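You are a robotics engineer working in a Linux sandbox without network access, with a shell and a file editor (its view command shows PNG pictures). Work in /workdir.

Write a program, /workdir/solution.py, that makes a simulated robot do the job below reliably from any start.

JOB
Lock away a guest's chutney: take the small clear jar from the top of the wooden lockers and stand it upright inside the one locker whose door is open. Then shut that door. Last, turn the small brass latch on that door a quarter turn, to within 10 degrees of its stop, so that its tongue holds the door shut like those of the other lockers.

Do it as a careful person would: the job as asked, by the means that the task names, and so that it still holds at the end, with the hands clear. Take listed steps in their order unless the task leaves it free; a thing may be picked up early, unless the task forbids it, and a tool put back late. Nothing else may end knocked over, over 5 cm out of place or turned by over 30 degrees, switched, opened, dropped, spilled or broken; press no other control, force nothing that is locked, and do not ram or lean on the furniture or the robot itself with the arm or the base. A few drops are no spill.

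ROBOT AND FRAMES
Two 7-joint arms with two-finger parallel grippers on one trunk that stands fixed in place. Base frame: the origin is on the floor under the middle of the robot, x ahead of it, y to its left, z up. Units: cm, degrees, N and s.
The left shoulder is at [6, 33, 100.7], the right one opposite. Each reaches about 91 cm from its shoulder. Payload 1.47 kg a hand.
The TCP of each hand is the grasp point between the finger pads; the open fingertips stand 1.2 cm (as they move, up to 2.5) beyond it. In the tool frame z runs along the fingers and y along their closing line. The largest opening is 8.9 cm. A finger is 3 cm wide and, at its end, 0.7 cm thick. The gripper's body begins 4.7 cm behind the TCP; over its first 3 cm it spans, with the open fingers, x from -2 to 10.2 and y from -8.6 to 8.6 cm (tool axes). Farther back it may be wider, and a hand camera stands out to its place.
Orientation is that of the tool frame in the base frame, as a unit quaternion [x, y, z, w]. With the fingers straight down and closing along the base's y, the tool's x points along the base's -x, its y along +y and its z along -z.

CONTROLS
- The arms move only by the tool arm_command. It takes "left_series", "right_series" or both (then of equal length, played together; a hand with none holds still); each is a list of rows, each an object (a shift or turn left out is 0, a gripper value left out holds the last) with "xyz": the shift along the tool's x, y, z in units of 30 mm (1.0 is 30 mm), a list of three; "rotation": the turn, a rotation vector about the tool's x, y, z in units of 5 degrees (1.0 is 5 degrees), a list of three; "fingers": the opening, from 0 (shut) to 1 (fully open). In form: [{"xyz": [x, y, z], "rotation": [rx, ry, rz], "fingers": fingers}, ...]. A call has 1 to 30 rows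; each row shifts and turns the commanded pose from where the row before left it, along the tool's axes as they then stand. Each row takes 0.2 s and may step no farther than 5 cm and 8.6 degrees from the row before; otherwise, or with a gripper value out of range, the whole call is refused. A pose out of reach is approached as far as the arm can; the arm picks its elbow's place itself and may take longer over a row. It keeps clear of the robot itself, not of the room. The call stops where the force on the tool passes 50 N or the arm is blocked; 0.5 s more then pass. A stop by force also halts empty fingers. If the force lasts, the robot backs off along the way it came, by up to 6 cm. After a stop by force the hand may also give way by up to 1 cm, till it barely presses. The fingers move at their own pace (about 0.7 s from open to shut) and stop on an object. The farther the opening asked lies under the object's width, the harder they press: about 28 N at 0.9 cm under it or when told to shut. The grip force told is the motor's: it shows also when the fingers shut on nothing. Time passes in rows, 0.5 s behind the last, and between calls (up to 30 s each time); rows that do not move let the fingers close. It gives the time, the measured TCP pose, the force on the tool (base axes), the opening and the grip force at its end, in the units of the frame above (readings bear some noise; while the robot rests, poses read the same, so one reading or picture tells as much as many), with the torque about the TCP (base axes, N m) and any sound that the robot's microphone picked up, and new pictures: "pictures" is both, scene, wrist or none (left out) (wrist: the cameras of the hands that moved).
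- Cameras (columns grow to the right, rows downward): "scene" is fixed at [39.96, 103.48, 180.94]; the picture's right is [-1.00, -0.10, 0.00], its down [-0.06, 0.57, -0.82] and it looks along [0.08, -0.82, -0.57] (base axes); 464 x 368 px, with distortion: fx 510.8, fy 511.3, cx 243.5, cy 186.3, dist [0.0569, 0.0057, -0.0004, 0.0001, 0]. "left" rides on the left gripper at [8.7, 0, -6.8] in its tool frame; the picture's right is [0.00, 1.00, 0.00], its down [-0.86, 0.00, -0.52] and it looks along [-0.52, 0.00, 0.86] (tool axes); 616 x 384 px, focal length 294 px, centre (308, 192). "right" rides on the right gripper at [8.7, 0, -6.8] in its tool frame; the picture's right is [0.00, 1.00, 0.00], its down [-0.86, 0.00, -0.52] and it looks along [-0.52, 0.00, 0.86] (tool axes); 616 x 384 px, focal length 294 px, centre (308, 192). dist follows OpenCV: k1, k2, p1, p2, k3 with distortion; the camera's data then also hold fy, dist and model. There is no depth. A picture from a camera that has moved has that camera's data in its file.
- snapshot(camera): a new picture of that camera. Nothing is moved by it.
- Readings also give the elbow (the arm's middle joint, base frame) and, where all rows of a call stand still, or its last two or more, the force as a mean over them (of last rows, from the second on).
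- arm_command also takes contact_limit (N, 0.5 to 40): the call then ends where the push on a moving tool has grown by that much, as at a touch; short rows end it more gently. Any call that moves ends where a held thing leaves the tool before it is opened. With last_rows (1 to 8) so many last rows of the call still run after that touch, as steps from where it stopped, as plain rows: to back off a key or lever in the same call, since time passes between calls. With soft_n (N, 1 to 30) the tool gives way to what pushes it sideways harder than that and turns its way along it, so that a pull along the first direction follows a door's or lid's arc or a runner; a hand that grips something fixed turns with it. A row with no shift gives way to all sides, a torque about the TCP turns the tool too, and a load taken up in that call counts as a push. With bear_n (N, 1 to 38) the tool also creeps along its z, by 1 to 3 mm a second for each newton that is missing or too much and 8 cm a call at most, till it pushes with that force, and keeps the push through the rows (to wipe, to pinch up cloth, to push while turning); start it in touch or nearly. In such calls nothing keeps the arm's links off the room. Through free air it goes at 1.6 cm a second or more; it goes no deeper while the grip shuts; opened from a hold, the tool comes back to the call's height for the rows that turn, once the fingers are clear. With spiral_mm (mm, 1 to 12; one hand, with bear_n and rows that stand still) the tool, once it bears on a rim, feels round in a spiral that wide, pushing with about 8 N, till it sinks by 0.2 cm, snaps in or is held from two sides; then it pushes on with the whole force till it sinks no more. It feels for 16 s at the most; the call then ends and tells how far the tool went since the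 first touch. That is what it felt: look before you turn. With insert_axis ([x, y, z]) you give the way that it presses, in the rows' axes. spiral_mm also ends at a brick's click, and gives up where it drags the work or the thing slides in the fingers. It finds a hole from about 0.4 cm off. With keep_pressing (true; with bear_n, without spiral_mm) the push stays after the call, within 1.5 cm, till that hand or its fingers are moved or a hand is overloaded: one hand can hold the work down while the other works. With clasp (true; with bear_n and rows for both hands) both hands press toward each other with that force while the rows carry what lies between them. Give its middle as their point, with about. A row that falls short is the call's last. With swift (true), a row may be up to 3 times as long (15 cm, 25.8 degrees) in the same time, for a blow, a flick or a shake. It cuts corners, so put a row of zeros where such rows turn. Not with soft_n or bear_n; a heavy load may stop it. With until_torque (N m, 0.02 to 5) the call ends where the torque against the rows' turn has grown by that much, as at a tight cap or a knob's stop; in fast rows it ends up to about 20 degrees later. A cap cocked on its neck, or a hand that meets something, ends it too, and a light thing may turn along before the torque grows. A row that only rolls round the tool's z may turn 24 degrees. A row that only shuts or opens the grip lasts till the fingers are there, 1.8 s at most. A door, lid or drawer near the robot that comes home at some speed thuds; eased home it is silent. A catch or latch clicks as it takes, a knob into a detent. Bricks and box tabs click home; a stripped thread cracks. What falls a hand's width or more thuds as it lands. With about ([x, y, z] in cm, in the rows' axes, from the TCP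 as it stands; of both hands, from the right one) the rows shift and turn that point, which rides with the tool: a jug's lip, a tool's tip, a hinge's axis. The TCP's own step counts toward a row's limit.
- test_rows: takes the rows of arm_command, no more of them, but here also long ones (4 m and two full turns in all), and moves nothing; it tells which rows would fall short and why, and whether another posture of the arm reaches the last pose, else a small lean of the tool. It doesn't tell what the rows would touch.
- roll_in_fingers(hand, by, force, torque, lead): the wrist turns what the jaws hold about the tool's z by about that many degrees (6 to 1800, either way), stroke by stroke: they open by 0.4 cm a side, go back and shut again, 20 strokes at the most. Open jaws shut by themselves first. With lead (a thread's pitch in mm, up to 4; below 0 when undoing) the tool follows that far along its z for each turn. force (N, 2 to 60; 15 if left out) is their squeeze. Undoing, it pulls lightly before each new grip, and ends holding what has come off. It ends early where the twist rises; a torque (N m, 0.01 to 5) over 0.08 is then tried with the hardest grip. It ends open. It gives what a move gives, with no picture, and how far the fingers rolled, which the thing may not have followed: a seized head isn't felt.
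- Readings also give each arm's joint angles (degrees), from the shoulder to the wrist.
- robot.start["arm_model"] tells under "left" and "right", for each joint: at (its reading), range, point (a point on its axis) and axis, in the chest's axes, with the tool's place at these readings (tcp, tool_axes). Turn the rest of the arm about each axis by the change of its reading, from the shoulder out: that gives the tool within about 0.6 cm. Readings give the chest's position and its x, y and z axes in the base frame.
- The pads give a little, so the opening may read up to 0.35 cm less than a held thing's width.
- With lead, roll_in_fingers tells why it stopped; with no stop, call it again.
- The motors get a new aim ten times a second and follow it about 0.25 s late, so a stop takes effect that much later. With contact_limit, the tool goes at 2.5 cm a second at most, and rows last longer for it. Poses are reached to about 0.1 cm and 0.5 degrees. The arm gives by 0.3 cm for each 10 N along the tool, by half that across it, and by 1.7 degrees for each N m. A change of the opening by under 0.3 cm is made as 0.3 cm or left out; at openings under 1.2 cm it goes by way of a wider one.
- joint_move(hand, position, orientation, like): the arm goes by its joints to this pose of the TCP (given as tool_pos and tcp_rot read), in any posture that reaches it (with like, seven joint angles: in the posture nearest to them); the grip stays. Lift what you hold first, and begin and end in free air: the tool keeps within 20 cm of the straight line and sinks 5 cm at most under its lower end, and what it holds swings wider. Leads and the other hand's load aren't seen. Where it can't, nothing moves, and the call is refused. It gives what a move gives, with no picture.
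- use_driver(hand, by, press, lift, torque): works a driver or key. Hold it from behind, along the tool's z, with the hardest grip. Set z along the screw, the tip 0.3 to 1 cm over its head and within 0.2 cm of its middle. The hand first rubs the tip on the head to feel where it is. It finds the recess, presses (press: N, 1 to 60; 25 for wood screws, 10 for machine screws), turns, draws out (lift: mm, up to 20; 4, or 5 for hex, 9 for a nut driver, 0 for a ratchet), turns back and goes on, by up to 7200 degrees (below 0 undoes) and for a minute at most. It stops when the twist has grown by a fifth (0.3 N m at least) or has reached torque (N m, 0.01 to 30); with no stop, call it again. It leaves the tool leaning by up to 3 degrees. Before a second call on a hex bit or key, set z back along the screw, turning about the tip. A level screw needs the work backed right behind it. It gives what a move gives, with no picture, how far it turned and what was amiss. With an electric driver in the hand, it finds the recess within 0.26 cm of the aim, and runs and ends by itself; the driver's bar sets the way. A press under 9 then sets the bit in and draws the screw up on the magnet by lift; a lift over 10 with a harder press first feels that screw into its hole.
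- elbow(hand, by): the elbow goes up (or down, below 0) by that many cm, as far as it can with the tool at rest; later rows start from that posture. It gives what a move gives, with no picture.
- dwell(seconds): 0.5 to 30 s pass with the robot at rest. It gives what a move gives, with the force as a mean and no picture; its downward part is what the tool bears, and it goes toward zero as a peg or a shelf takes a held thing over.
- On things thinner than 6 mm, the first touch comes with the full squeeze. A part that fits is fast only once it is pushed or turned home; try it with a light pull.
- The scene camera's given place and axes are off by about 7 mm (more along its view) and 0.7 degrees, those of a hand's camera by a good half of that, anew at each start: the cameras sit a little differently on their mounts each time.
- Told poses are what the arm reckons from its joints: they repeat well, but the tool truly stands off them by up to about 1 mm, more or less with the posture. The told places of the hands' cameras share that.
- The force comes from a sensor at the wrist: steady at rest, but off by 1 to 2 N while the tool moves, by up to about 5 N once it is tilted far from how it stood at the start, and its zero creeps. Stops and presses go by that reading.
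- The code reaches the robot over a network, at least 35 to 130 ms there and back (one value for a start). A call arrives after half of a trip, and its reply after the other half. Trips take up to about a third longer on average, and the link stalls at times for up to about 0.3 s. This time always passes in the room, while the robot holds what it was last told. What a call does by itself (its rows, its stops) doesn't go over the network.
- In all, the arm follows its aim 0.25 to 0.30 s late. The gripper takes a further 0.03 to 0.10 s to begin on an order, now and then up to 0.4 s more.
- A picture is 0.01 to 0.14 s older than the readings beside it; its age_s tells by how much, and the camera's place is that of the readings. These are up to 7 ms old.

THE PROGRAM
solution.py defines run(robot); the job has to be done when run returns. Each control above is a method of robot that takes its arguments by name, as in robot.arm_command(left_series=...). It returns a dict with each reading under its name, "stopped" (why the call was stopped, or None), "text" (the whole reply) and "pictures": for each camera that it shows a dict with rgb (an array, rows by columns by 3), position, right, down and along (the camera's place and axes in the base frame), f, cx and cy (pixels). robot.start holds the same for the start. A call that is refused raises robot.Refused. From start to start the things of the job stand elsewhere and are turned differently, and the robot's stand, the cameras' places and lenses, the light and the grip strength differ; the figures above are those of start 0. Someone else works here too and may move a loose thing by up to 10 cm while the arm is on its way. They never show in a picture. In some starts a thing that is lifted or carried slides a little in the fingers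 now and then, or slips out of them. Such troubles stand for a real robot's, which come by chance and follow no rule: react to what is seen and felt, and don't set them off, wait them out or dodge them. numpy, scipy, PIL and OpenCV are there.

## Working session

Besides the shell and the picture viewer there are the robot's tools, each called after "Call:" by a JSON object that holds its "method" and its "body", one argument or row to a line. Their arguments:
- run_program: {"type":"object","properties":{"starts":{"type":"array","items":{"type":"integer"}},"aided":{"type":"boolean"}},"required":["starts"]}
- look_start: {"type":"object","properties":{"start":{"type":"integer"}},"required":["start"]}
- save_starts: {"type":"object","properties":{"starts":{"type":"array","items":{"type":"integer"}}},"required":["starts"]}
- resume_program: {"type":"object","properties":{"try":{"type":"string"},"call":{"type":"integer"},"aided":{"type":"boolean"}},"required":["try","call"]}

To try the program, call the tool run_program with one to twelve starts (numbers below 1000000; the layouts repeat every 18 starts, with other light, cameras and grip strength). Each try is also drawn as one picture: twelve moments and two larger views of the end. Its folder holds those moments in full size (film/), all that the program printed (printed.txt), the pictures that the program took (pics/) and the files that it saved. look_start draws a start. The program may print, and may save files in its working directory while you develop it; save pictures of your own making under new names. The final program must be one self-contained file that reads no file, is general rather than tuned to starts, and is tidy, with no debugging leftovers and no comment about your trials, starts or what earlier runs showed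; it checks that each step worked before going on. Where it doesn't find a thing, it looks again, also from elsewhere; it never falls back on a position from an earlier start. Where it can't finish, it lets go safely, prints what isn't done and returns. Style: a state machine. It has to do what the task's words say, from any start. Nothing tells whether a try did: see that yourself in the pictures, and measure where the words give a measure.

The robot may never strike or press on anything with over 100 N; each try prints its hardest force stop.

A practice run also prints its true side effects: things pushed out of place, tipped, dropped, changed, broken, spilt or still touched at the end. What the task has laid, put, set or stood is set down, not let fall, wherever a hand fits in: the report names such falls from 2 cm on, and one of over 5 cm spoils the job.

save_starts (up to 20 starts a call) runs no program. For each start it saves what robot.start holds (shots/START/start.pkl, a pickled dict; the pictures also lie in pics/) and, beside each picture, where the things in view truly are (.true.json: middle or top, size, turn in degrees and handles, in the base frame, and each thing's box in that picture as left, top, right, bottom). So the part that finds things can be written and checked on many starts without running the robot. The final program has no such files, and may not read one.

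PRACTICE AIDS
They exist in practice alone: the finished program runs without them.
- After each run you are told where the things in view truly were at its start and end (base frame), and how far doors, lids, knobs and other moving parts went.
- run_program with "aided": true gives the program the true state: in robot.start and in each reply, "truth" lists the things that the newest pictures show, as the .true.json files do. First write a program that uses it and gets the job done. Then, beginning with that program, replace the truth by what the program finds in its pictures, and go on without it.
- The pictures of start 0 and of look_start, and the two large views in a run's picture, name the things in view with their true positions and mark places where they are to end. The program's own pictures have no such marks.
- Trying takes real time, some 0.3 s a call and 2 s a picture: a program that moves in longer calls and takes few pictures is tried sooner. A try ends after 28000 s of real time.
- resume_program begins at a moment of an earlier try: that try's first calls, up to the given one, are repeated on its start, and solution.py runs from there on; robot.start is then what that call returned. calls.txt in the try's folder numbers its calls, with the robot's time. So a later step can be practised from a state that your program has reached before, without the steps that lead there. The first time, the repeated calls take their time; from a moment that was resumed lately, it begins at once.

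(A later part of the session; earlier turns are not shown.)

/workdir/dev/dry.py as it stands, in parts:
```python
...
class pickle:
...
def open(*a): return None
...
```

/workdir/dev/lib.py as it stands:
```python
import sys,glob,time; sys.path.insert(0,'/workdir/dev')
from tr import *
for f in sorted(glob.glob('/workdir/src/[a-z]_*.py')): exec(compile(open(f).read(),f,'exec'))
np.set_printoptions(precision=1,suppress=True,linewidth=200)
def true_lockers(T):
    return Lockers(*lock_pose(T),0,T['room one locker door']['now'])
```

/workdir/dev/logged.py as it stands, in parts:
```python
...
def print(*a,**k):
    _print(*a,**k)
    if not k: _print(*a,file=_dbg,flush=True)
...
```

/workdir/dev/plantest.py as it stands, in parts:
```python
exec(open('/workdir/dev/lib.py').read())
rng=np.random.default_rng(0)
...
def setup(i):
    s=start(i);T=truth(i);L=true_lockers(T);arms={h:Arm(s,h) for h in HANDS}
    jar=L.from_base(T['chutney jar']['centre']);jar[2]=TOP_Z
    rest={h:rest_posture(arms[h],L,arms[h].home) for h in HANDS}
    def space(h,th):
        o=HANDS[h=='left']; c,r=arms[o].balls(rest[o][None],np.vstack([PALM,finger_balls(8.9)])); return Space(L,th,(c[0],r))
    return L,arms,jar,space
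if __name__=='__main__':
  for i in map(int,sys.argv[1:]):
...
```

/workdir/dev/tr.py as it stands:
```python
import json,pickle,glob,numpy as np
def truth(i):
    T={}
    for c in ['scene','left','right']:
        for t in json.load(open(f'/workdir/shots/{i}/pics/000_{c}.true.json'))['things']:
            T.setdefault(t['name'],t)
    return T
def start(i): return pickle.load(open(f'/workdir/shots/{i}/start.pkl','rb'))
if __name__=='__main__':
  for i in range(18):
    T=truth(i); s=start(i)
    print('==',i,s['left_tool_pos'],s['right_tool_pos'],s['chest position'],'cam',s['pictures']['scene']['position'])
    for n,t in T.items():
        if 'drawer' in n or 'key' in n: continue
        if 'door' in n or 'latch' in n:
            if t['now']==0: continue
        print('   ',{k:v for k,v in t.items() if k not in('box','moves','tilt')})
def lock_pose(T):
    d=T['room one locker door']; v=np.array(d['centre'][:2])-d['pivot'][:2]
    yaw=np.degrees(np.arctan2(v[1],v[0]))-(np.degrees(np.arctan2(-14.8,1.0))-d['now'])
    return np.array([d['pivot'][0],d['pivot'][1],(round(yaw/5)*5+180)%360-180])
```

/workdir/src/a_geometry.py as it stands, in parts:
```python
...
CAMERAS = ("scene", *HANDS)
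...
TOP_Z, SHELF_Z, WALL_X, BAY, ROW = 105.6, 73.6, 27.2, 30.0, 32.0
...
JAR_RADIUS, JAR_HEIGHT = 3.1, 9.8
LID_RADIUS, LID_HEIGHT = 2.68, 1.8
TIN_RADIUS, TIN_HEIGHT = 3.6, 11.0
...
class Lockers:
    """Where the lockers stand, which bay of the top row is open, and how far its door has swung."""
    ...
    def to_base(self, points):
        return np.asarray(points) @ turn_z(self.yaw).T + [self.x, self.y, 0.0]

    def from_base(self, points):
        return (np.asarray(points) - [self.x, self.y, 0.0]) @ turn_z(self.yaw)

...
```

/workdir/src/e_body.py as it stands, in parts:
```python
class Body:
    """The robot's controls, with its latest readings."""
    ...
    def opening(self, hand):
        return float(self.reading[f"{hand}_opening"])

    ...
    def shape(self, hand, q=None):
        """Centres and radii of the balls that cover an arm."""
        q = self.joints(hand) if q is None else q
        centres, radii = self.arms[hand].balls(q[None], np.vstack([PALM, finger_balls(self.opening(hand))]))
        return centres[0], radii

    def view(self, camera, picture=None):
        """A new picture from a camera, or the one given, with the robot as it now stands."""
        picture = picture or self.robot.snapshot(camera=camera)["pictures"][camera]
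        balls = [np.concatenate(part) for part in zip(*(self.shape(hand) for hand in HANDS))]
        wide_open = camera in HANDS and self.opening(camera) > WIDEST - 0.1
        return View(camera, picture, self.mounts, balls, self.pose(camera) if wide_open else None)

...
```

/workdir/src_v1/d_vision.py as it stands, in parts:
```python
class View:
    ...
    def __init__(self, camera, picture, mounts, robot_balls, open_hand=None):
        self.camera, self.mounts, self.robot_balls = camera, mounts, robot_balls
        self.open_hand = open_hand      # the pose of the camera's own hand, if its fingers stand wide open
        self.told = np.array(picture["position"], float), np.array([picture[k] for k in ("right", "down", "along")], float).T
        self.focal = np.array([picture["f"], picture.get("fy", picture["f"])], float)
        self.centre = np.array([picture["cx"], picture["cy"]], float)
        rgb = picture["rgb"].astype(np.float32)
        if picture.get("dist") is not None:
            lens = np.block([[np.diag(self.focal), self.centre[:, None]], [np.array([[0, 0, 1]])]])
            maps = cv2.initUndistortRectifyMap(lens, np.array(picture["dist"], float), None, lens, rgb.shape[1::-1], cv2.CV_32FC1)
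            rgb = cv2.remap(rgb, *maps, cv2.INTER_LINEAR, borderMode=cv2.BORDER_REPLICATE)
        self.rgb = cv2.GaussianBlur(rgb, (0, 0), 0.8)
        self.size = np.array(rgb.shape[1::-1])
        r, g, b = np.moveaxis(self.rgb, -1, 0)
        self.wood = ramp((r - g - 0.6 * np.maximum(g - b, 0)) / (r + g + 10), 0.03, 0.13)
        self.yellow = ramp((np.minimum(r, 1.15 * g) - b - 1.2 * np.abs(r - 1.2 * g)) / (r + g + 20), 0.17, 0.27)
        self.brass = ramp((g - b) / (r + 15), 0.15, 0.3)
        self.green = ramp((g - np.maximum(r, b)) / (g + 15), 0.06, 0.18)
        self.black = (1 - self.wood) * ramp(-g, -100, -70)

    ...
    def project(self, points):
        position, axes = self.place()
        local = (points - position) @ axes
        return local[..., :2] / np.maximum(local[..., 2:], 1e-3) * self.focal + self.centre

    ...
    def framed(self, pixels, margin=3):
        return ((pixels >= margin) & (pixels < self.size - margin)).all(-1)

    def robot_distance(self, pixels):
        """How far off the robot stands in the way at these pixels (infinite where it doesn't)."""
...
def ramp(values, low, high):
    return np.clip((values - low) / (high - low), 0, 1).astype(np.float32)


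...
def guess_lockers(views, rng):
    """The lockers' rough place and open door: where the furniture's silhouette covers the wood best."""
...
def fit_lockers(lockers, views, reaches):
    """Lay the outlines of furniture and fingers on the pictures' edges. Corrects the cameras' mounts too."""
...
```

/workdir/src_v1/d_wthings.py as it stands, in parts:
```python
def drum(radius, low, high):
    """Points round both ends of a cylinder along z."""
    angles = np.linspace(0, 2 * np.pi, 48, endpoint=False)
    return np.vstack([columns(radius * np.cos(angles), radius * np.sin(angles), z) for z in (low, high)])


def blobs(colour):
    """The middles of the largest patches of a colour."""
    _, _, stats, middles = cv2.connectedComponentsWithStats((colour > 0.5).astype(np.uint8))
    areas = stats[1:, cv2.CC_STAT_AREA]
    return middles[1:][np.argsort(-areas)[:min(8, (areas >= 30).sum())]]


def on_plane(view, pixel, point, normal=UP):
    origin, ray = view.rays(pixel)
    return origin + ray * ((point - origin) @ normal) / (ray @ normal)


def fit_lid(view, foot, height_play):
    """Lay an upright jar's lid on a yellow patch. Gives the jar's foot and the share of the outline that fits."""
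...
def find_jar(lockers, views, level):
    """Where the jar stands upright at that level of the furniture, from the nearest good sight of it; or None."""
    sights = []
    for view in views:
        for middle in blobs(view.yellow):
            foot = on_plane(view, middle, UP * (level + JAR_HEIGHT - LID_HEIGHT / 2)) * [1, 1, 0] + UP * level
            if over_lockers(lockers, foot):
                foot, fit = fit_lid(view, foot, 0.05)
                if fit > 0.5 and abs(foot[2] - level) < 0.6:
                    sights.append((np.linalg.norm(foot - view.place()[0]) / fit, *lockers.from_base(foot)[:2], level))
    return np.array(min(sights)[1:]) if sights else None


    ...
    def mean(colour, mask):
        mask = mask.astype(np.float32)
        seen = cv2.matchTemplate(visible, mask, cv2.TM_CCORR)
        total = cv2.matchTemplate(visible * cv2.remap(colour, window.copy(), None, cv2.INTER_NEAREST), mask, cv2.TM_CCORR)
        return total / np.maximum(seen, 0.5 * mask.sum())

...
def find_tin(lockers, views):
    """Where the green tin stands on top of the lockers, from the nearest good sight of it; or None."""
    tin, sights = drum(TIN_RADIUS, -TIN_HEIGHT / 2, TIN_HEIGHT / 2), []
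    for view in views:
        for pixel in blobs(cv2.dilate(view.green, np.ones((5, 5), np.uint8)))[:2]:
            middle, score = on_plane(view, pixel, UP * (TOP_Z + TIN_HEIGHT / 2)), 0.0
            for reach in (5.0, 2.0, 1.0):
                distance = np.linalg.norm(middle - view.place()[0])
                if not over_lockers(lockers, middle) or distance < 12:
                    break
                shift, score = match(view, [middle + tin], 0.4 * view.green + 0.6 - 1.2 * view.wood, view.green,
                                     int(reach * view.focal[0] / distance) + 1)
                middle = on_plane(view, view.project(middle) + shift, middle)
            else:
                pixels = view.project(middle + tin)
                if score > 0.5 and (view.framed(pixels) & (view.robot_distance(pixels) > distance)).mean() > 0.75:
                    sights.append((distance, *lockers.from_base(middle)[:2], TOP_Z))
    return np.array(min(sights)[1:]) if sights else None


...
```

View /workdir/dev/a.png

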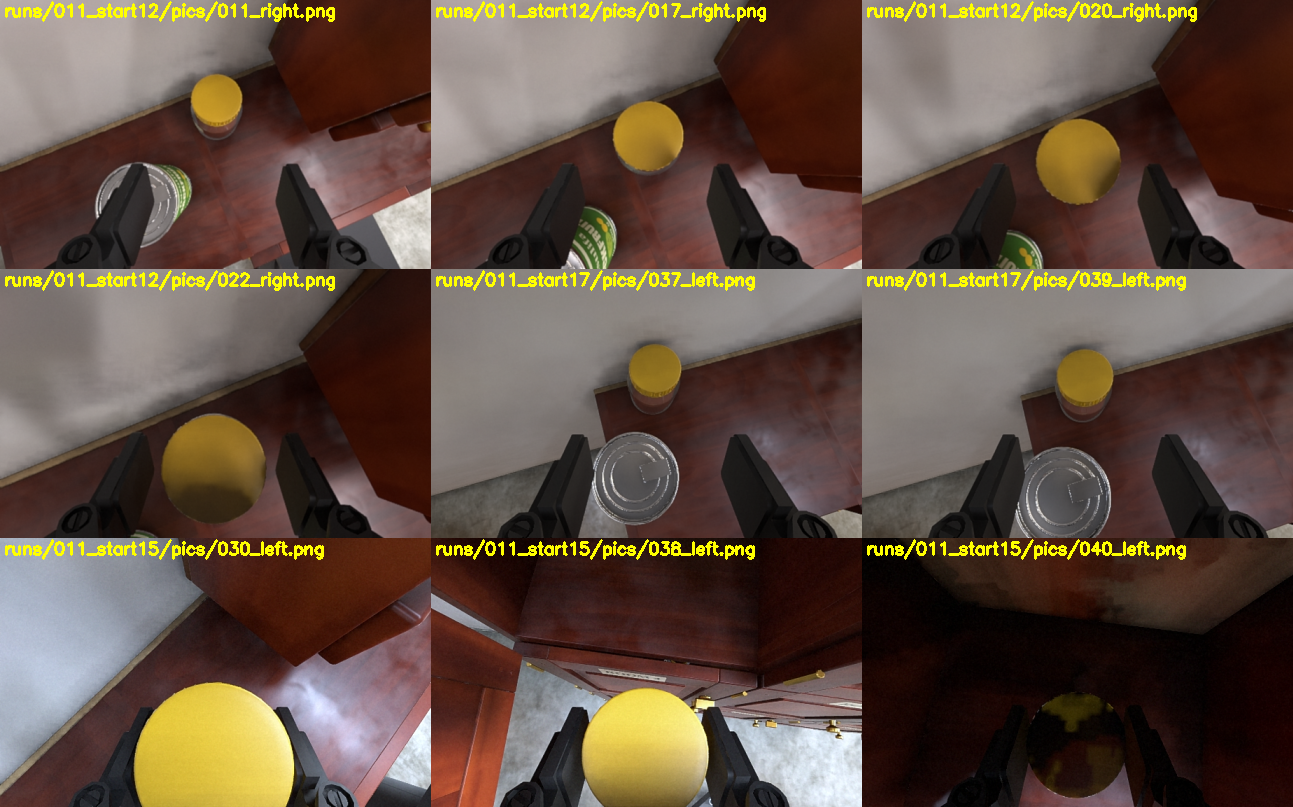

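```bash
cd /workdir; python3 - <<'P'
import pickle,numpy as np,glob
np.set_printoptions(precision=1,suppress=True,linewidth=200)
R=[]
for f in sorted(glob.glob('runs/01[01]*/log.pkl')):
  log=pickle.load(open(f,'rb')); last=log[0][2]
  for i,(n,k,r) in enumerate(log):
    if n=='joint_move':
        h=k['hand']; q=np.array(r[h+'_joint angles']); q0=np.array(last[h+'_joint angles']); like=np.array(k['like'])
        R.append((np.linalg.norm(np.array(k['position'])-last[h+'_tool_pos']),np.abs(like-q0).max(),np.abs(q-like).max(),r['time']-last['time'],like[1],like[5]))
    if 'time' in r: last=r
R=np.array(R); print(len(R))
for lo,hi in ((0,5),(5,10),(10,15),(15,20),(20,25),(25,30),(30,60)):
    m=(R[:,0]>=lo)&(R[:,0]<hi)
    if m.any(): print(lo,hi,m.sum(),np.percentile(R[m,2],[50,90,100]),np.median(R[m,3]))
print(R[np.argsort(-R[:,2])[:10]])
P
cat > dev/lidtest.py <<'P'
exec(open('/workdir/dev/lib.py').read())
import pickle
def run_views(run):
    """yield (call, view, truth jar, reading)"""
    log=pickle.load(open(f'/workdir/runs/{run}/log.pkl','rb'))
    class R: start=log[0][2]
    b=Body(R); vs=[b.view(c,R.start['pictures'][c]) for c in CAMERAS]
    L=fit_lockers(guess_lockers(vs,np.random.default_rng(0)),vs,(24,14,8,5,3))
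    for i,(n,k,r) in enumerate(log):
        if 'time' in r: b.reading=r
        if n=='snapshot':
            c=k['camera']; J=[t for t in r.get('truth',[]) if t['name']=='chutney jar']
            yield i,L,b.view(c,r['pictures'][c]),(J[0] if J else None),b.reading
if __name__=='__main__':
    out=[]
    for run,calls in (('011_start12',(21,22,23,20,19)),('011_start17',range(30,37)),('011_start15',(28,34))):
        for i,L,v,J,rd in run_views(run):
            if i in calls and v.camera!='scene':
                foot=np.array([*J['centre'][:2],J['foot_top_z'][0]]); f,fit=fit_lid(v,foot,.05)
                print(run,i,f-foot,round(fit,2),find_jar(L,[v],TOP_Z),L.from_base(foot))
                out.append(np.hstack([v.rgb[...,::-1],np.repeat(v.yellow[...,None]*255,3,2)]))
    cv2.imwrite('/workdir/dev/a.png',cv2.resize(np.vstack(out).astype(np.uint8),None,fx=.5,fy=.5))
P
OMP_NUM_THREADS=1 python3 dev/lidtest.py
```

```text
267
0 5 28 [ 2.5  4.2 10.4] 1.2999999999999972
5 10 72 [ 1.6  4.3 13.2] 1.3000000000000007
10 15 77 [1.4 4.3 8.1] 1.3000000000000007
15 20 46 [1.4 3.4 8.7] 1.3499999999999943
20 25 31 [ 2.3  5.2 86.3] 1.4000000000000057
25 30 10 [ 3.3 12.7 59.9] 1.75
30 60 3 [5.7 6.  6.1] 1.2999999999999972
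[[ 20.7  26.9  86.3   2.3 -70.6 -10.5]
 [ 27.5  25.5  59.9   2.2 -20.9  51.7]
 [  9.1  23.   13.2   1.5  31.2 138.3]
 [ 23.3  24.1  12.6   1.3   4.  113. ]
 [  4.1  25.2  10.4   1.3   2.7 128.1]
 [ 15.4  26.2   8.7   1.3 -12.  130. ]
 [ 10.7  23.1   8.1   1.2  -0.7  76.4]
 [ 25.7  27.2   7.4   1.5   2.1  98.2]
 [ 11.6  23.    6.9   1.3  -9.6 100.9]
 [  6.9  24.2   6.7   1.3  10.8 116.9]]
011_start12 19 [ 0.2  0.2 -0. ] 0.29 None [ 21.5 -33.2 105.6]
011_start12 22 [ 0.1  0.2 -0. ] 0.35 None [ 21.5 -33.2 105.6]
011_start17 32 [-0.3  0.  -0. ] 0.66 [ 23.8  -7.  105.6] [ 24.   -7.  105.6]
011_start17 34 [-0.1  0.1 -0. ] 0.32 None [ 24.   -7.  105.6]
011_start15 28 [ 0.  -0.1 -0. ] 0.24 None [ -6.5 -46.4 109.1]
011_start15 34 [ 0.1 -0.3  0. ] 0.15 None [ 13.6 -15.8  74.3]
```

View /workdir/dev/a.png

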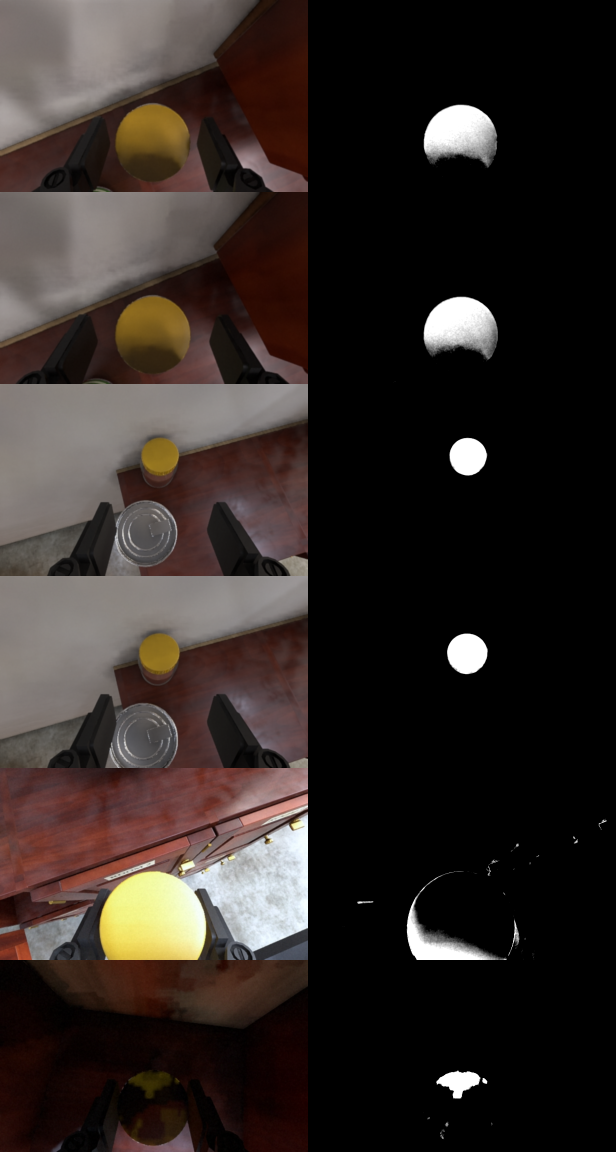

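```bash
cd /workdir; cat > dev/collect.py <<'P'
import sys; runs=sys.argv[1:]; __name__='x'
exec(open('/workdir/dev/lidtest.py').read())
import os
for run in runs:
    log=pickle.load(open(f'/workdir/runs/{run}/log.pkl','rb'))
    class R: start=log[0][2]
    b=Body(R); vs=[b.view(c,R.start['pictures'][c]) for c in CAMERAS]
    L=fit_lockers(guess_lockers(vs,np.random.default_rng(0)),vs,(24,14,8,5,3)); out=[]
    for i,(n,k,r) in enumerate(log):
        if 'time' in r: b.reading=r
        if n=='snapshot':
            c=k['camera']; J=[t for t in r.get('truth',[]) if t['name']=='chutney jar' and t['foot_top_z'][0]>70]
            out.append(dict(run=run,call=i,cam=c,pic=r['pictures'][c],reading={a:v for a,v in b.reading.items() if a!='pictures'},J=J[0] if J else None))
    os.makedirs('/workdir/dev/data',exist_ok=True)
    pickle.dump(dict(start={a:v for a,v in R.start.items() if a!='pictures'},L=(L.x,L.y,L.yaw,L.bay,L.swing),mounts=b.mounts,shots=out),open(f'/workdir/dev/data/{run}.pkl','wb'))
P
cat > dev/data.py <<'P'
exec(open('/workdir/dev/lib.py').read())
import pickle
def shots(pattern='*'):
    for f in sorted(glob.glob(f'/workdir/dev/data/{pattern}.pkl')):
        D=pickle.load(open(f,'rb'))
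        class R: start=D['start']
        b=Body(R); b.mounts.update(D['mounts']); L=Lockers(*D['L'])
        for s in D['shots']:
            b.reading=s['reading']; J=s['J']
            foot=None if J is None else np.array([*J['centre'][:2],sum(J['foot_top_z'])/2-4.9])
            yield s['run'][:3]+s['run'][9:]+':%d'%s['call'],L,b.view(s['cam'],s['pic']),foot,b
P
export OMP_NUM_THREADS=1; (python3 dev/collect.py 010_start0 010_start2 010_start4 010_start9 011_start2 & python3 dev/collect.py 011_start8 011_start12 011_start14 011_start15 011_start17; wait)
cat > dev/t.py <<'P'
exec(open('/workdir/dev/data.py').read())
import matplotlib; 
P
python3 -c "import matplotlib" ; cat > dev/t.py <<'P'
exec(open('/workdir/dev/data.py').read())
I=[];O=[];seen={}
for name,L,v,foot,b in shots():
    if foot is None: continue
    px=v.project(foot+drum(LID_RADIUS,8,9.8)); 
    if not v.framed(px.mean(0)) or np.ptp(px,axis=0).max()>400: continue
    if v.camera=='scene' and np.isfinite(v.robot_distance(px)).any(): continue
    m=np.zeros(v.rgb.shape[:2],np.uint8); cv2.fillConvexPoly(m,cv2.convexHull(px.astype(np.int32)),1)
    r=int(np.ptp(px,axis=0).max()/2); k=np.ones((2*(r//6)+3,)*2,np.uint8)
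    i=cv2.erode(m,k)>0; o=(cv2.dilate(m,k,iterations=4)>0)&~(cv2.dilate(m,k)>0)
    if i.sum()<10: continue
    g=np.random.default_rng(0); I.append(g.choice(v.rgb[i],300)); O.append(g.choice(v.rgb[o],300))
I,O=np.vstack(I),np.vstack(O); print(len(I))
img=np.zeros((500,1500,3),np.uint8)
for P,c in ((O,2),(I,1)):
    r,g,b=P.T; hue=(g-b)/(r-b+4).clip(4); sat=(r-b)/(r+10)
    for k,(x,y) in enumerate(((hue/1.25,sat),(r/255,sat),(r/255,hue/1.25))):
        H,_,_=np.histogram2d(1-y,x,(250,250),((0,1),(0,1))); img[:,500*k:500*k+500,c]=np.kron((np.log1p(H)*90).clip(0,255),np.ones((2,2)))
img[::50]|=50; img[:,::50]|=50; img[:,::500]=255
cv2.imwrite('/workdir/dev/a.png',img)
P
python3 dev/t.py
```

```text
63300Traceback (most recent call last):
  File "<string>", line 1, in <module>
    import matplotlib
ModuleNotFoundError: No module named 'matplotlib'
```

View /workdir/dev/a.png

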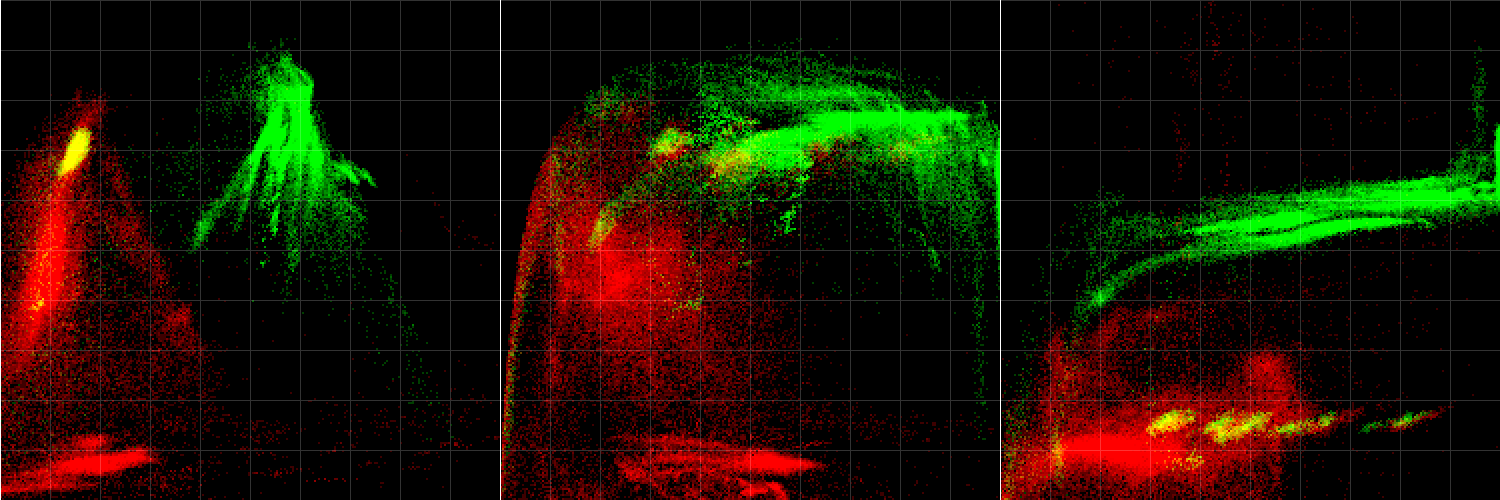

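```bash
cd /workdir; python3 - <<'P'
f='src/d_vision.py'; s=open(f).read()
def rep(a,b):
    global s
    assert s.count(a)==1,(s.count(a),a); s=s.replace(a,b)
rep('''        self.yellow = ramp((np.minimum(r, 1.15 * g) - b - 1.2 * np.abs(r - 1.2 * g)) / (r + g + 20), 0.17, 0.27)
''','''        hue = (g - b) / np.maximum(r - b + 4, 4)
        self.yellow = ramp(-np.abs(hue - 0.8), -0.46, -0.3) * ramp((r - b) / (r + 10), 0.25, 0.45)
''')
open(f,'w').write(s)
f='src/d_wthings.py'; s=open(f).read()
a=s.index('def blobs'); b=s.index('def on_plane')
s=s[:a]+'''def blobs(colour, count):
    """The middles of the thickest patches of a colour."""
    depth = cv2.distanceTransform(np.pad(colour > 0.5, 1).astype(np.uint8), cv2.DIST_L2, 5)[1:-1, 1:-1].copy()
    for _ in range(count):
        _, radius, _, middle = cv2.minMaxLoc(depth)
        if radius < 2.5:
            return
        yield np.array(middle, float)
        cv2.circle(depth, middle, int(2 * radius), 0, -1)


'''+s[b:]
rep("blobs(view.yellow):","blobs(view.yellow, 6):")
rep("blobs(cv2.dilate(view.green, np.ones((5, 5), np.uint8)))[:2]:","blobs(cv2.dilate(view.green, np.ones((7, 7), np.uint8)), 2):")
open(f,'w').write(s)
P
cat > dev/t.py <<'P'
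exec(open('/workdir/dev/data.py').read())
np.set_printoptions(precision=2)
R=[]
for name,L,v,foot,b in shots():
    if foot is None: continue
    px=v.project(foot+drum(LID_RADIUS,8,9.8)); 
    if not v.framed(px.mean(0)) or np.ptp(px,axis=0).max()>400: continue
    if v.camera=='scene' and np.isfinite(v.robot_distance(px)).any(): continue
    c=px.mean(0).astype(int)
    if v.wood[c[1],c[0]]>.9 and v.yellow[c[1]-3:c[1]+3,c[0]-3:c[0]+3].max()<.1 and foot[2]<75: continue
    row=[]
    for hp in (.05,.3,3):
        f,fit=fit_lid(v,foot,hp); row+= [fit,np.linalg.norm((f-foot)[:2]),(f-foot)[2]]
    R.append(row)
    if min(row[0::3])<.55: print(name,v.camera,L.from_base(foot),np.array(row),int(np.ptp(px,axis=0).max()/2))
R=np.array(R); print(len(R)); print(np.percentile(R,[0,5,50,95,100],axis=0))
P
python3 dev/t.py
```

```text
0104:40 right [ 12.95 -15.49  73.6 ] [ 0.52  0.28 -0.02  0.68  0.29 -0.2   0.64  0.32 -0.23] 31
01112:22 right [ 21.45 -33.18 105.6 ] [ 0.54  0.13 -0.11  0.83  0.15 -0.37  0.75  0.15 -0.37] 80
01112:37 right [ 21.45 -33.18 105.6 ] [ 0.52  0.1  -0.09  0.85  0.1  -0.35  0.85  0.1  -0.35] 62
01112:39 right [ 21.45 -33.18 105.6 ] [ 0.52  0.17 -0.13  0.83  0.13 -0.45  0.85  0.13 -0.45] 81
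01112:42 right [ 21.45 -33.18 105.6 ] [ 0.44  0.09 -0.12  0.83  0.12 -0.42  0.85  0.12 -0.43] 81
01112:57 right [ 21.45 -33.18 105.6 ] [ 0.5   0.15 -0.07  0.77  0.1  -0.35  0.81  0.1  -0.36] 62
01112:59 right [ 21.45 -33.18 105.6 ] [ 0.48  0.1  -0.11  0.79  0.13 -0.46  0.88  0.13 -0.47] 81
01112:62 right [ 21.45 -33.18 105.6 ] [ 0.5   0.1  -0.1   0.88  0.15 -0.4   0.88  0.15 -0.41] 81
01112:77 right [ 21.45 -33.18 105.6 ] [ 0.52  0.13 -0.08  0.85  0.12 -0.37  0.85  0.12 -0.38] 62
01112:85 right [ 21.45 -33.18 105.6 ] [ 0.52  0.11 -0.04  0.88  0.11 -0.45  0.82  0.12 -0.48] 42
01112:115 right [ 21.45 -33.18 105.6 ] [ 0.5   0.08 -0.06  0.79  0.11 -0.37  0.83  0.11 -0.38] 62
01112:117 right [ 21.45 -33.18 105.6 ] [ 0.44  0.07 -0.1   0.75  0.12 -0.41  0.71  0.12 -0.4 ] 80
01115:17 left [ 17.46 -36.51 105.6 ] [ 0.44  0.12 -0.07  0.92  0.07 -0.4   0.82  0.07 -0.41] 66
01115:28 left [ -6.54 -46.42 109.15] [ 0.45  0.11 -0.02  0.52  0.09 -0.09  0.55  0.09 -0.08] 118
01115:32 left [ -6.45 -17.52  77.5 ] [ 0.68  0.06 -0.08  0.54  0.02 -0.3   0.68  0.02 -0.29] 99
01115:40 left [ 13.45 -15.51  73.6 ] [ 0.48  0.18 -0.04  0.8   0.07 -0.41  0.78  0.07 -0.44] 48
01117:34 left [ 24.04  -7.01 105.6 ] [ 0.42  0.14 -0.04  0.96  0.04 -0.57  0.96  0.03 -0.61] 42
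01117:37 left [ 24.04  -7.01 105.6 ] [ 0.52  0.27 -0.05  0.82  0.09 -0.5   0.9   0.07 -0.56] 42
01117:39 left [ 24.04  -7.01 105.6 ] [ 0.48  0.26 -0.05  0.9   0.09 -0.5   0.92  0.08 -0.55] 42
01117:43 left [ 24.04  -7.01 105.6 ] [ 0.44  0.19 -0.02  0.92  0.07 -0.57  0.96  0.06 -0.63] 39
01117:45 left [ 24.04  -7.01 105.6 ] [ 0.52  0.18 -0.02  0.86  0.09 -0.57  0.88  0.08 -0.64] 42
01117:55 left [ 24.04  -7.01 105.6 ] [ 0.5   0.15 -0.02  0.88  0.04 -0.57  0.9   0.   -0.66] 39
01117:57 left [ 24.04  -7.01 105.6 ] [ 0.54  0.17 -0.02  0.82  0.07 -0.54  0.88  0.05 -0.61] 42
01117:59 left [ 24.04  -7.01 105.6 ] [ 0.44  0.28 -0.04  0.92  0.05 -0.49  0.94  0.04 -0.52] 46
01117:64 left [ 24.04  -7.01 105.6 ] [ 0.4   0.28 -0.06  0.86  0.09 -0.49  0.82  0.08 -0.52] 53
01117:67 left [ 24.04  -7.01 105.6 ] [ 0.48  0.16 -0.02  0.92  0.06 -0.58  0.94  0.06 -0.64] 40
01117:71 left [ 24.04  -7.01 105.6 ] [ 0.44  0.31 -0.02  0.88  0.01 -0.59  0.88  0.03 -0.68] 39
01117:73 left [ 24.04  -7.01 105.6 ] [ 0.42  0.32 -0.04  0.92  0.05 -0.56  0.9   0.03 -0.6 ] 42
01117:76 left [ 24.04  -7.01 105.6 ] [ 0.44  0.28 -0.04  0.9   0.05 -0.55  0.94  0.03 -0.6 ] 42
01117:78 left [ 24.04  -7.01 105.6 ] [ 0.44  0.32 -0.02  0.9   0.04 -0.56  0.94  0.02 -0.61] 42
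01117:84 left [ 24.04  -7.01 105.6 ] [ 0.4   0.15 -0.02  0.86  0.06 -0.58  0.9   0.04 -0.63] 42
01117:87 left [ 24.04  -7.01 105.6 ] [ 0.4   0.18 -0.03  0.9   0.07 -0.57  0.88  0.04 -0.64] 42
0118:33 left [ 13.71 -12.49  76.85] [ 0.69  0.19 -0.23  0.74  0.19 -0.29  0.23  0.4  -1.41] 122
0118:38 left [ 13.71 -12.49  73.6 ] [ 0.5   0.26 -0.06  0.92  0.18 -0.4   0.94  0.18 -0.4 ] 52
194
[[ 0.4   0.01 -0.32  0.52  0.01 -0.59  0.23  0.   -2.18]
 [ 0.44  0.06 -0.26  0.72  0.04 -0.56  0.71  0.03 -1.58]
 [ 0.76  0.19 -0.06  0.86  0.13 -0.29  0.88  0.15 -0.38]
 [ 0.94  0.32 -0.    0.98  0.34 -0.05  0.98  3.8  -0.05]
 [ 1.    0.77  0.03  1.    0.82  0.11  1.    4.49  0.14]]
```

```bash
cd /workdir; cat > dev/t.py <<'P'
exec(open('/workdir/dev/data.py').read())
np.set_printoptions(precision=2)
S=[];cnt=Counter()
for name,L,v,foot,b in shots():
    if foot is None or v.camera=='scene': continue
    px=v.project(foot+drum(LID_RADIUS,8,9.8)); 
    if not v.framed(px.mean(0)) or np.ptp(px,axis=0).max()>400: continue
    c=px.mean(0).astype(int)
    if v.yellow[c[1]-3:c[1]+3,c[0]-3:c[0]+3].max()<.5: continue
    run=name.split(':')[0]; cnt[run]+=1
    if cnt[run]<=12: S.append((v,foot,run))
d0=drum
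for rt,ht,rb,hb in ((2.68,9.8,2.68,8),(2.6,9.8,2.68,8),(2.6,9.75,2.68,8),(2.62,9.7,2.68,8),(2.68,9.55,2.68,8),(2.62,9.8,2.62,8),(2.63,9.7,2.63,8),(2.63,9.7,2.63,7.9),(2.6,9.8,2.6,7.9)):
    drum=lambda *a: np.vstack([d0(rt,ht,ht)[:48],d0(rb,hb,hb)[:48]])
    R=[]
    for v,foot,run in S:
        f,fit=fit_lid(v,foot,3); f2,fit2=fit_lid(v,foot,.05); R.append((fit,np.linalg.norm((f-foot)[:2]),(f-foot)[2],fit2,np.linalg.norm((f2-foot)[:2])))
    R=np.array(R); print(rt,ht,rb,hb,*np.percentile(R,[5,50,95],axis=0).T)
P
python3 dev/t.py
```

```text
2.68 9.8 2.68 8 [0.7 0.9 1. ] [0.04 0.17 0.35] [-0.55 -0.27 -0.04] [0.49 0.82 0.95] [0.05 0.2  0.31]
2.6 9.8 2.68 8 [0.74 0.87 0.98] [0.05 0.17 0.28] [-0.24 -0.04  0.15] [0.66 0.85 0.98] [0.04 0.19 0.29]
2.6 9.75 2.68 8 [0.73 0.88 0.98] [0.04 0.14 0.28] [-0.18  0.01  0.21] [0.68 0.86 0.98] [0.04 0.18 0.29]
2.62 9.7 2.68 8 [0.72 0.88 0.97] [0.04 0.14 0.28] [-0.17  0.    0.24] [0.7  0.86 0.98] [0.03 0.18 0.29]
2.68 9.55 2.68 8 [0.7  0.85 0.98] [0.04 0.13 0.3 ] [-0.2   0.01  0.34] [0.63 0.84 0.97] [0.04 0.17 0.34]
2.62 9.8 2.62 8 [0.69 0.9  1.  ] [0.05 0.16 0.29] [-0.15 -0.04  0.18] [0.68 0.88 0.98] [0.06 0.17 0.29]
2.63 9.7 2.63 8 [0.69 0.88 1.  ] [0.05 0.16 0.29] [-0.09  0.04  0.32] [0.7  0.86 0.98] [0.05 0.17 0.29]
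2.63 9.7 2.63 7.9 [0.72 0.9  1.  ] [0.04 0.16 0.28] [-0.11  0.01  0.24] [0.69 0.86 0.98] [0.04 0.18 0.28]
2.6 9.8 2.6 7.9 [0.7  0.89 1.  ] [0.06 0.16 0.28] [-0.08  0.03  0.2 ] [0.72 0.88 0.98] [0.06 0.17 0.28]
```

```bash
cd /workdir; sed -i 's/^LID_RADIUS, LID_HEIGHT = 2.68, 1.8/LID_RADIUS, LID_HEIGHT = 2.61, 1.9/' src/a_geometry.py; sed -i 's/foot, fit = fit_lid(view, foot, 0.05)/foot, fit = fit_lid(view, foot, 0.1)/' src/d_wthings.py
cat > dev/t.py <<'P'
exec(open('/workdir/dev/data.py').read())
TINS={0:(15,-19),1:(11.2,-9),2:(14.6,-3),3:(14.8,-22.3),4:(14.6,-21.1),5:(23,-9.5),6:(10.7,-9),7:(22.1,-9.3),8:(22,-9.3),9:(7.3,-9),10:(14.6,-6.4),11:(22.6,-9.5),12:(14.6,-22.6),13:(14.6,-14.1),14:(23.9,-9.3),15:(14.6,-22),16:(11.3,-9),17:(14.6,-2.6)}
for name,L,v,foot,b in shots():
    k=int(name[3:].split(':')[0]); t=find_tin(L,[v]); j=find_jar(L,[v],TOP_Z); j2=find_jar(L,[v],SHELF_Z) if v.camera!='scene' else None
    F=None if foot is None else L.from_base(foot)
    msg=[]
    if t is not None and np.linalg.norm(t[:2]-TINS[k])>.6: msg+=['TIN',t[:2]-TINS[k]]
    for J,lv in ((j,TOP_Z),(j2,SHELF_Z)):
        there=F is not None and abs(F[2]-lv)<.3 and F[0]>3
        if J is not None and (not there or np.linalg.norm(J-F)>.45): msg+=['JAR wrong',J,F]
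        if J is None and there and v.camera!='scene' and v.framed(v.project(foot+[0,0,9])) and (lv>100 or b.opening(v.camera)>6.5): msg+=['JAR missed',F]
    if msg: print(name,v.camera,*msg)
P
OMP_NUM_THREADS=1 python3 dev/t.py
```

```text
0100:11 scene TIN [ 0.6 -0.1]
0100:42 right JAR wrong [ 13.8 -15.4  73.6] [ 13.4 -15.1  73.6]
0102:11 right TIN [0.6 0.7]
0102:13 right TIN [0.6 0.9]
0102:24 right TIN [0.4 0.7]
0104:10 right TIN [ 0.7 -0.1]
01112:8 scene TIN [ 1.4 -0.8]
01112:21 scene TIN [ 1.4 -0.8]
01112:24 scene TIN [ 1.4 -0.8]
01112:28 scene TIN [ 1.4 -0.8]
01112:41 scene TIN [ 1.4 -0.8]
01112:44 scene TIN [ 1.4 -0.8]
01112:48 scene TIN [ 1.4 -0.8]
01112:61 scene TIN [ 1.4 -0.8]
01112:64 scene TIN [ 1.4 -0.8]
01112:68 scene TIN [ 1.4 -0.8]
01112:81 scene TIN [ 1.4 -0.8]
01112:84 scene TIN [ 1.4 -0.8]
01112:88 scene TIN [ 1.4 -0.8]
01112:99 scene TIN [ 1.4 -0.8]
01112:102 scene TIN [ 1.4 -0.8]
01112:106 scene TIN [ 1.4 -0.8]
01112:119 scene TIN [ 1.4 -0.8]
01114:11 scene JAR wrong [  5.6 -35.1 105.6] [  6.3 -34.8 105.6]
01117:20 left TIN [12.3  2.7]
01117:22 scene TIN [ 0.3 -0.9]
0112:10 right TIN [0.4 0.6]
0112:41 right JAR wrong [ 14.2 -15.   73.6] [ 13.7 -15.1  73.6]
```

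```bash
cd /workdir; cat > dev/t.py <<'P'
exec(open('/workdir/dev/data.py').read())
out=[]
for name,L,v,foot,b in shots('01[01]_start*2'):
    if name in('0102:13','01112:8'): pass
    else: continue
    t=find_tin(L,[v]); im=v.rgb[...,::-1].copy()
    for p in v.project(L.to_base(t+drum(TIN_RADIUS,0,11))): cv2.circle(im,tuple(p.astype(int)),1,(255,0,255),-1)
    out.append(cv2.resize(np.hstack([im,np.repeat(v.green[...,None]*255,3,2)]),(1232,384)))
for name,L,v,foot,b in shots('011_start17'):
    if name!='01117:20': continue
    t=find_tin(L,[v]); im=v.rgb[...,::-1].copy()
    for p in v.project(L.to_base(t+drum(TIN_RADIUS,0,11))): cv2.circle(im,tuple(p.astype(int)),1,(255,0,255),-1)
    out.append(np.hstack([im,np.repeat(v.green[...,None]*255,3,2)]))
cv2.imwrite('/workdir/dev/a.png',np.vstack(out).astype(np.uint8))
P
OMP_NUM_THREADS=1 python3 dev/t.py
```

```text
(no output)
```

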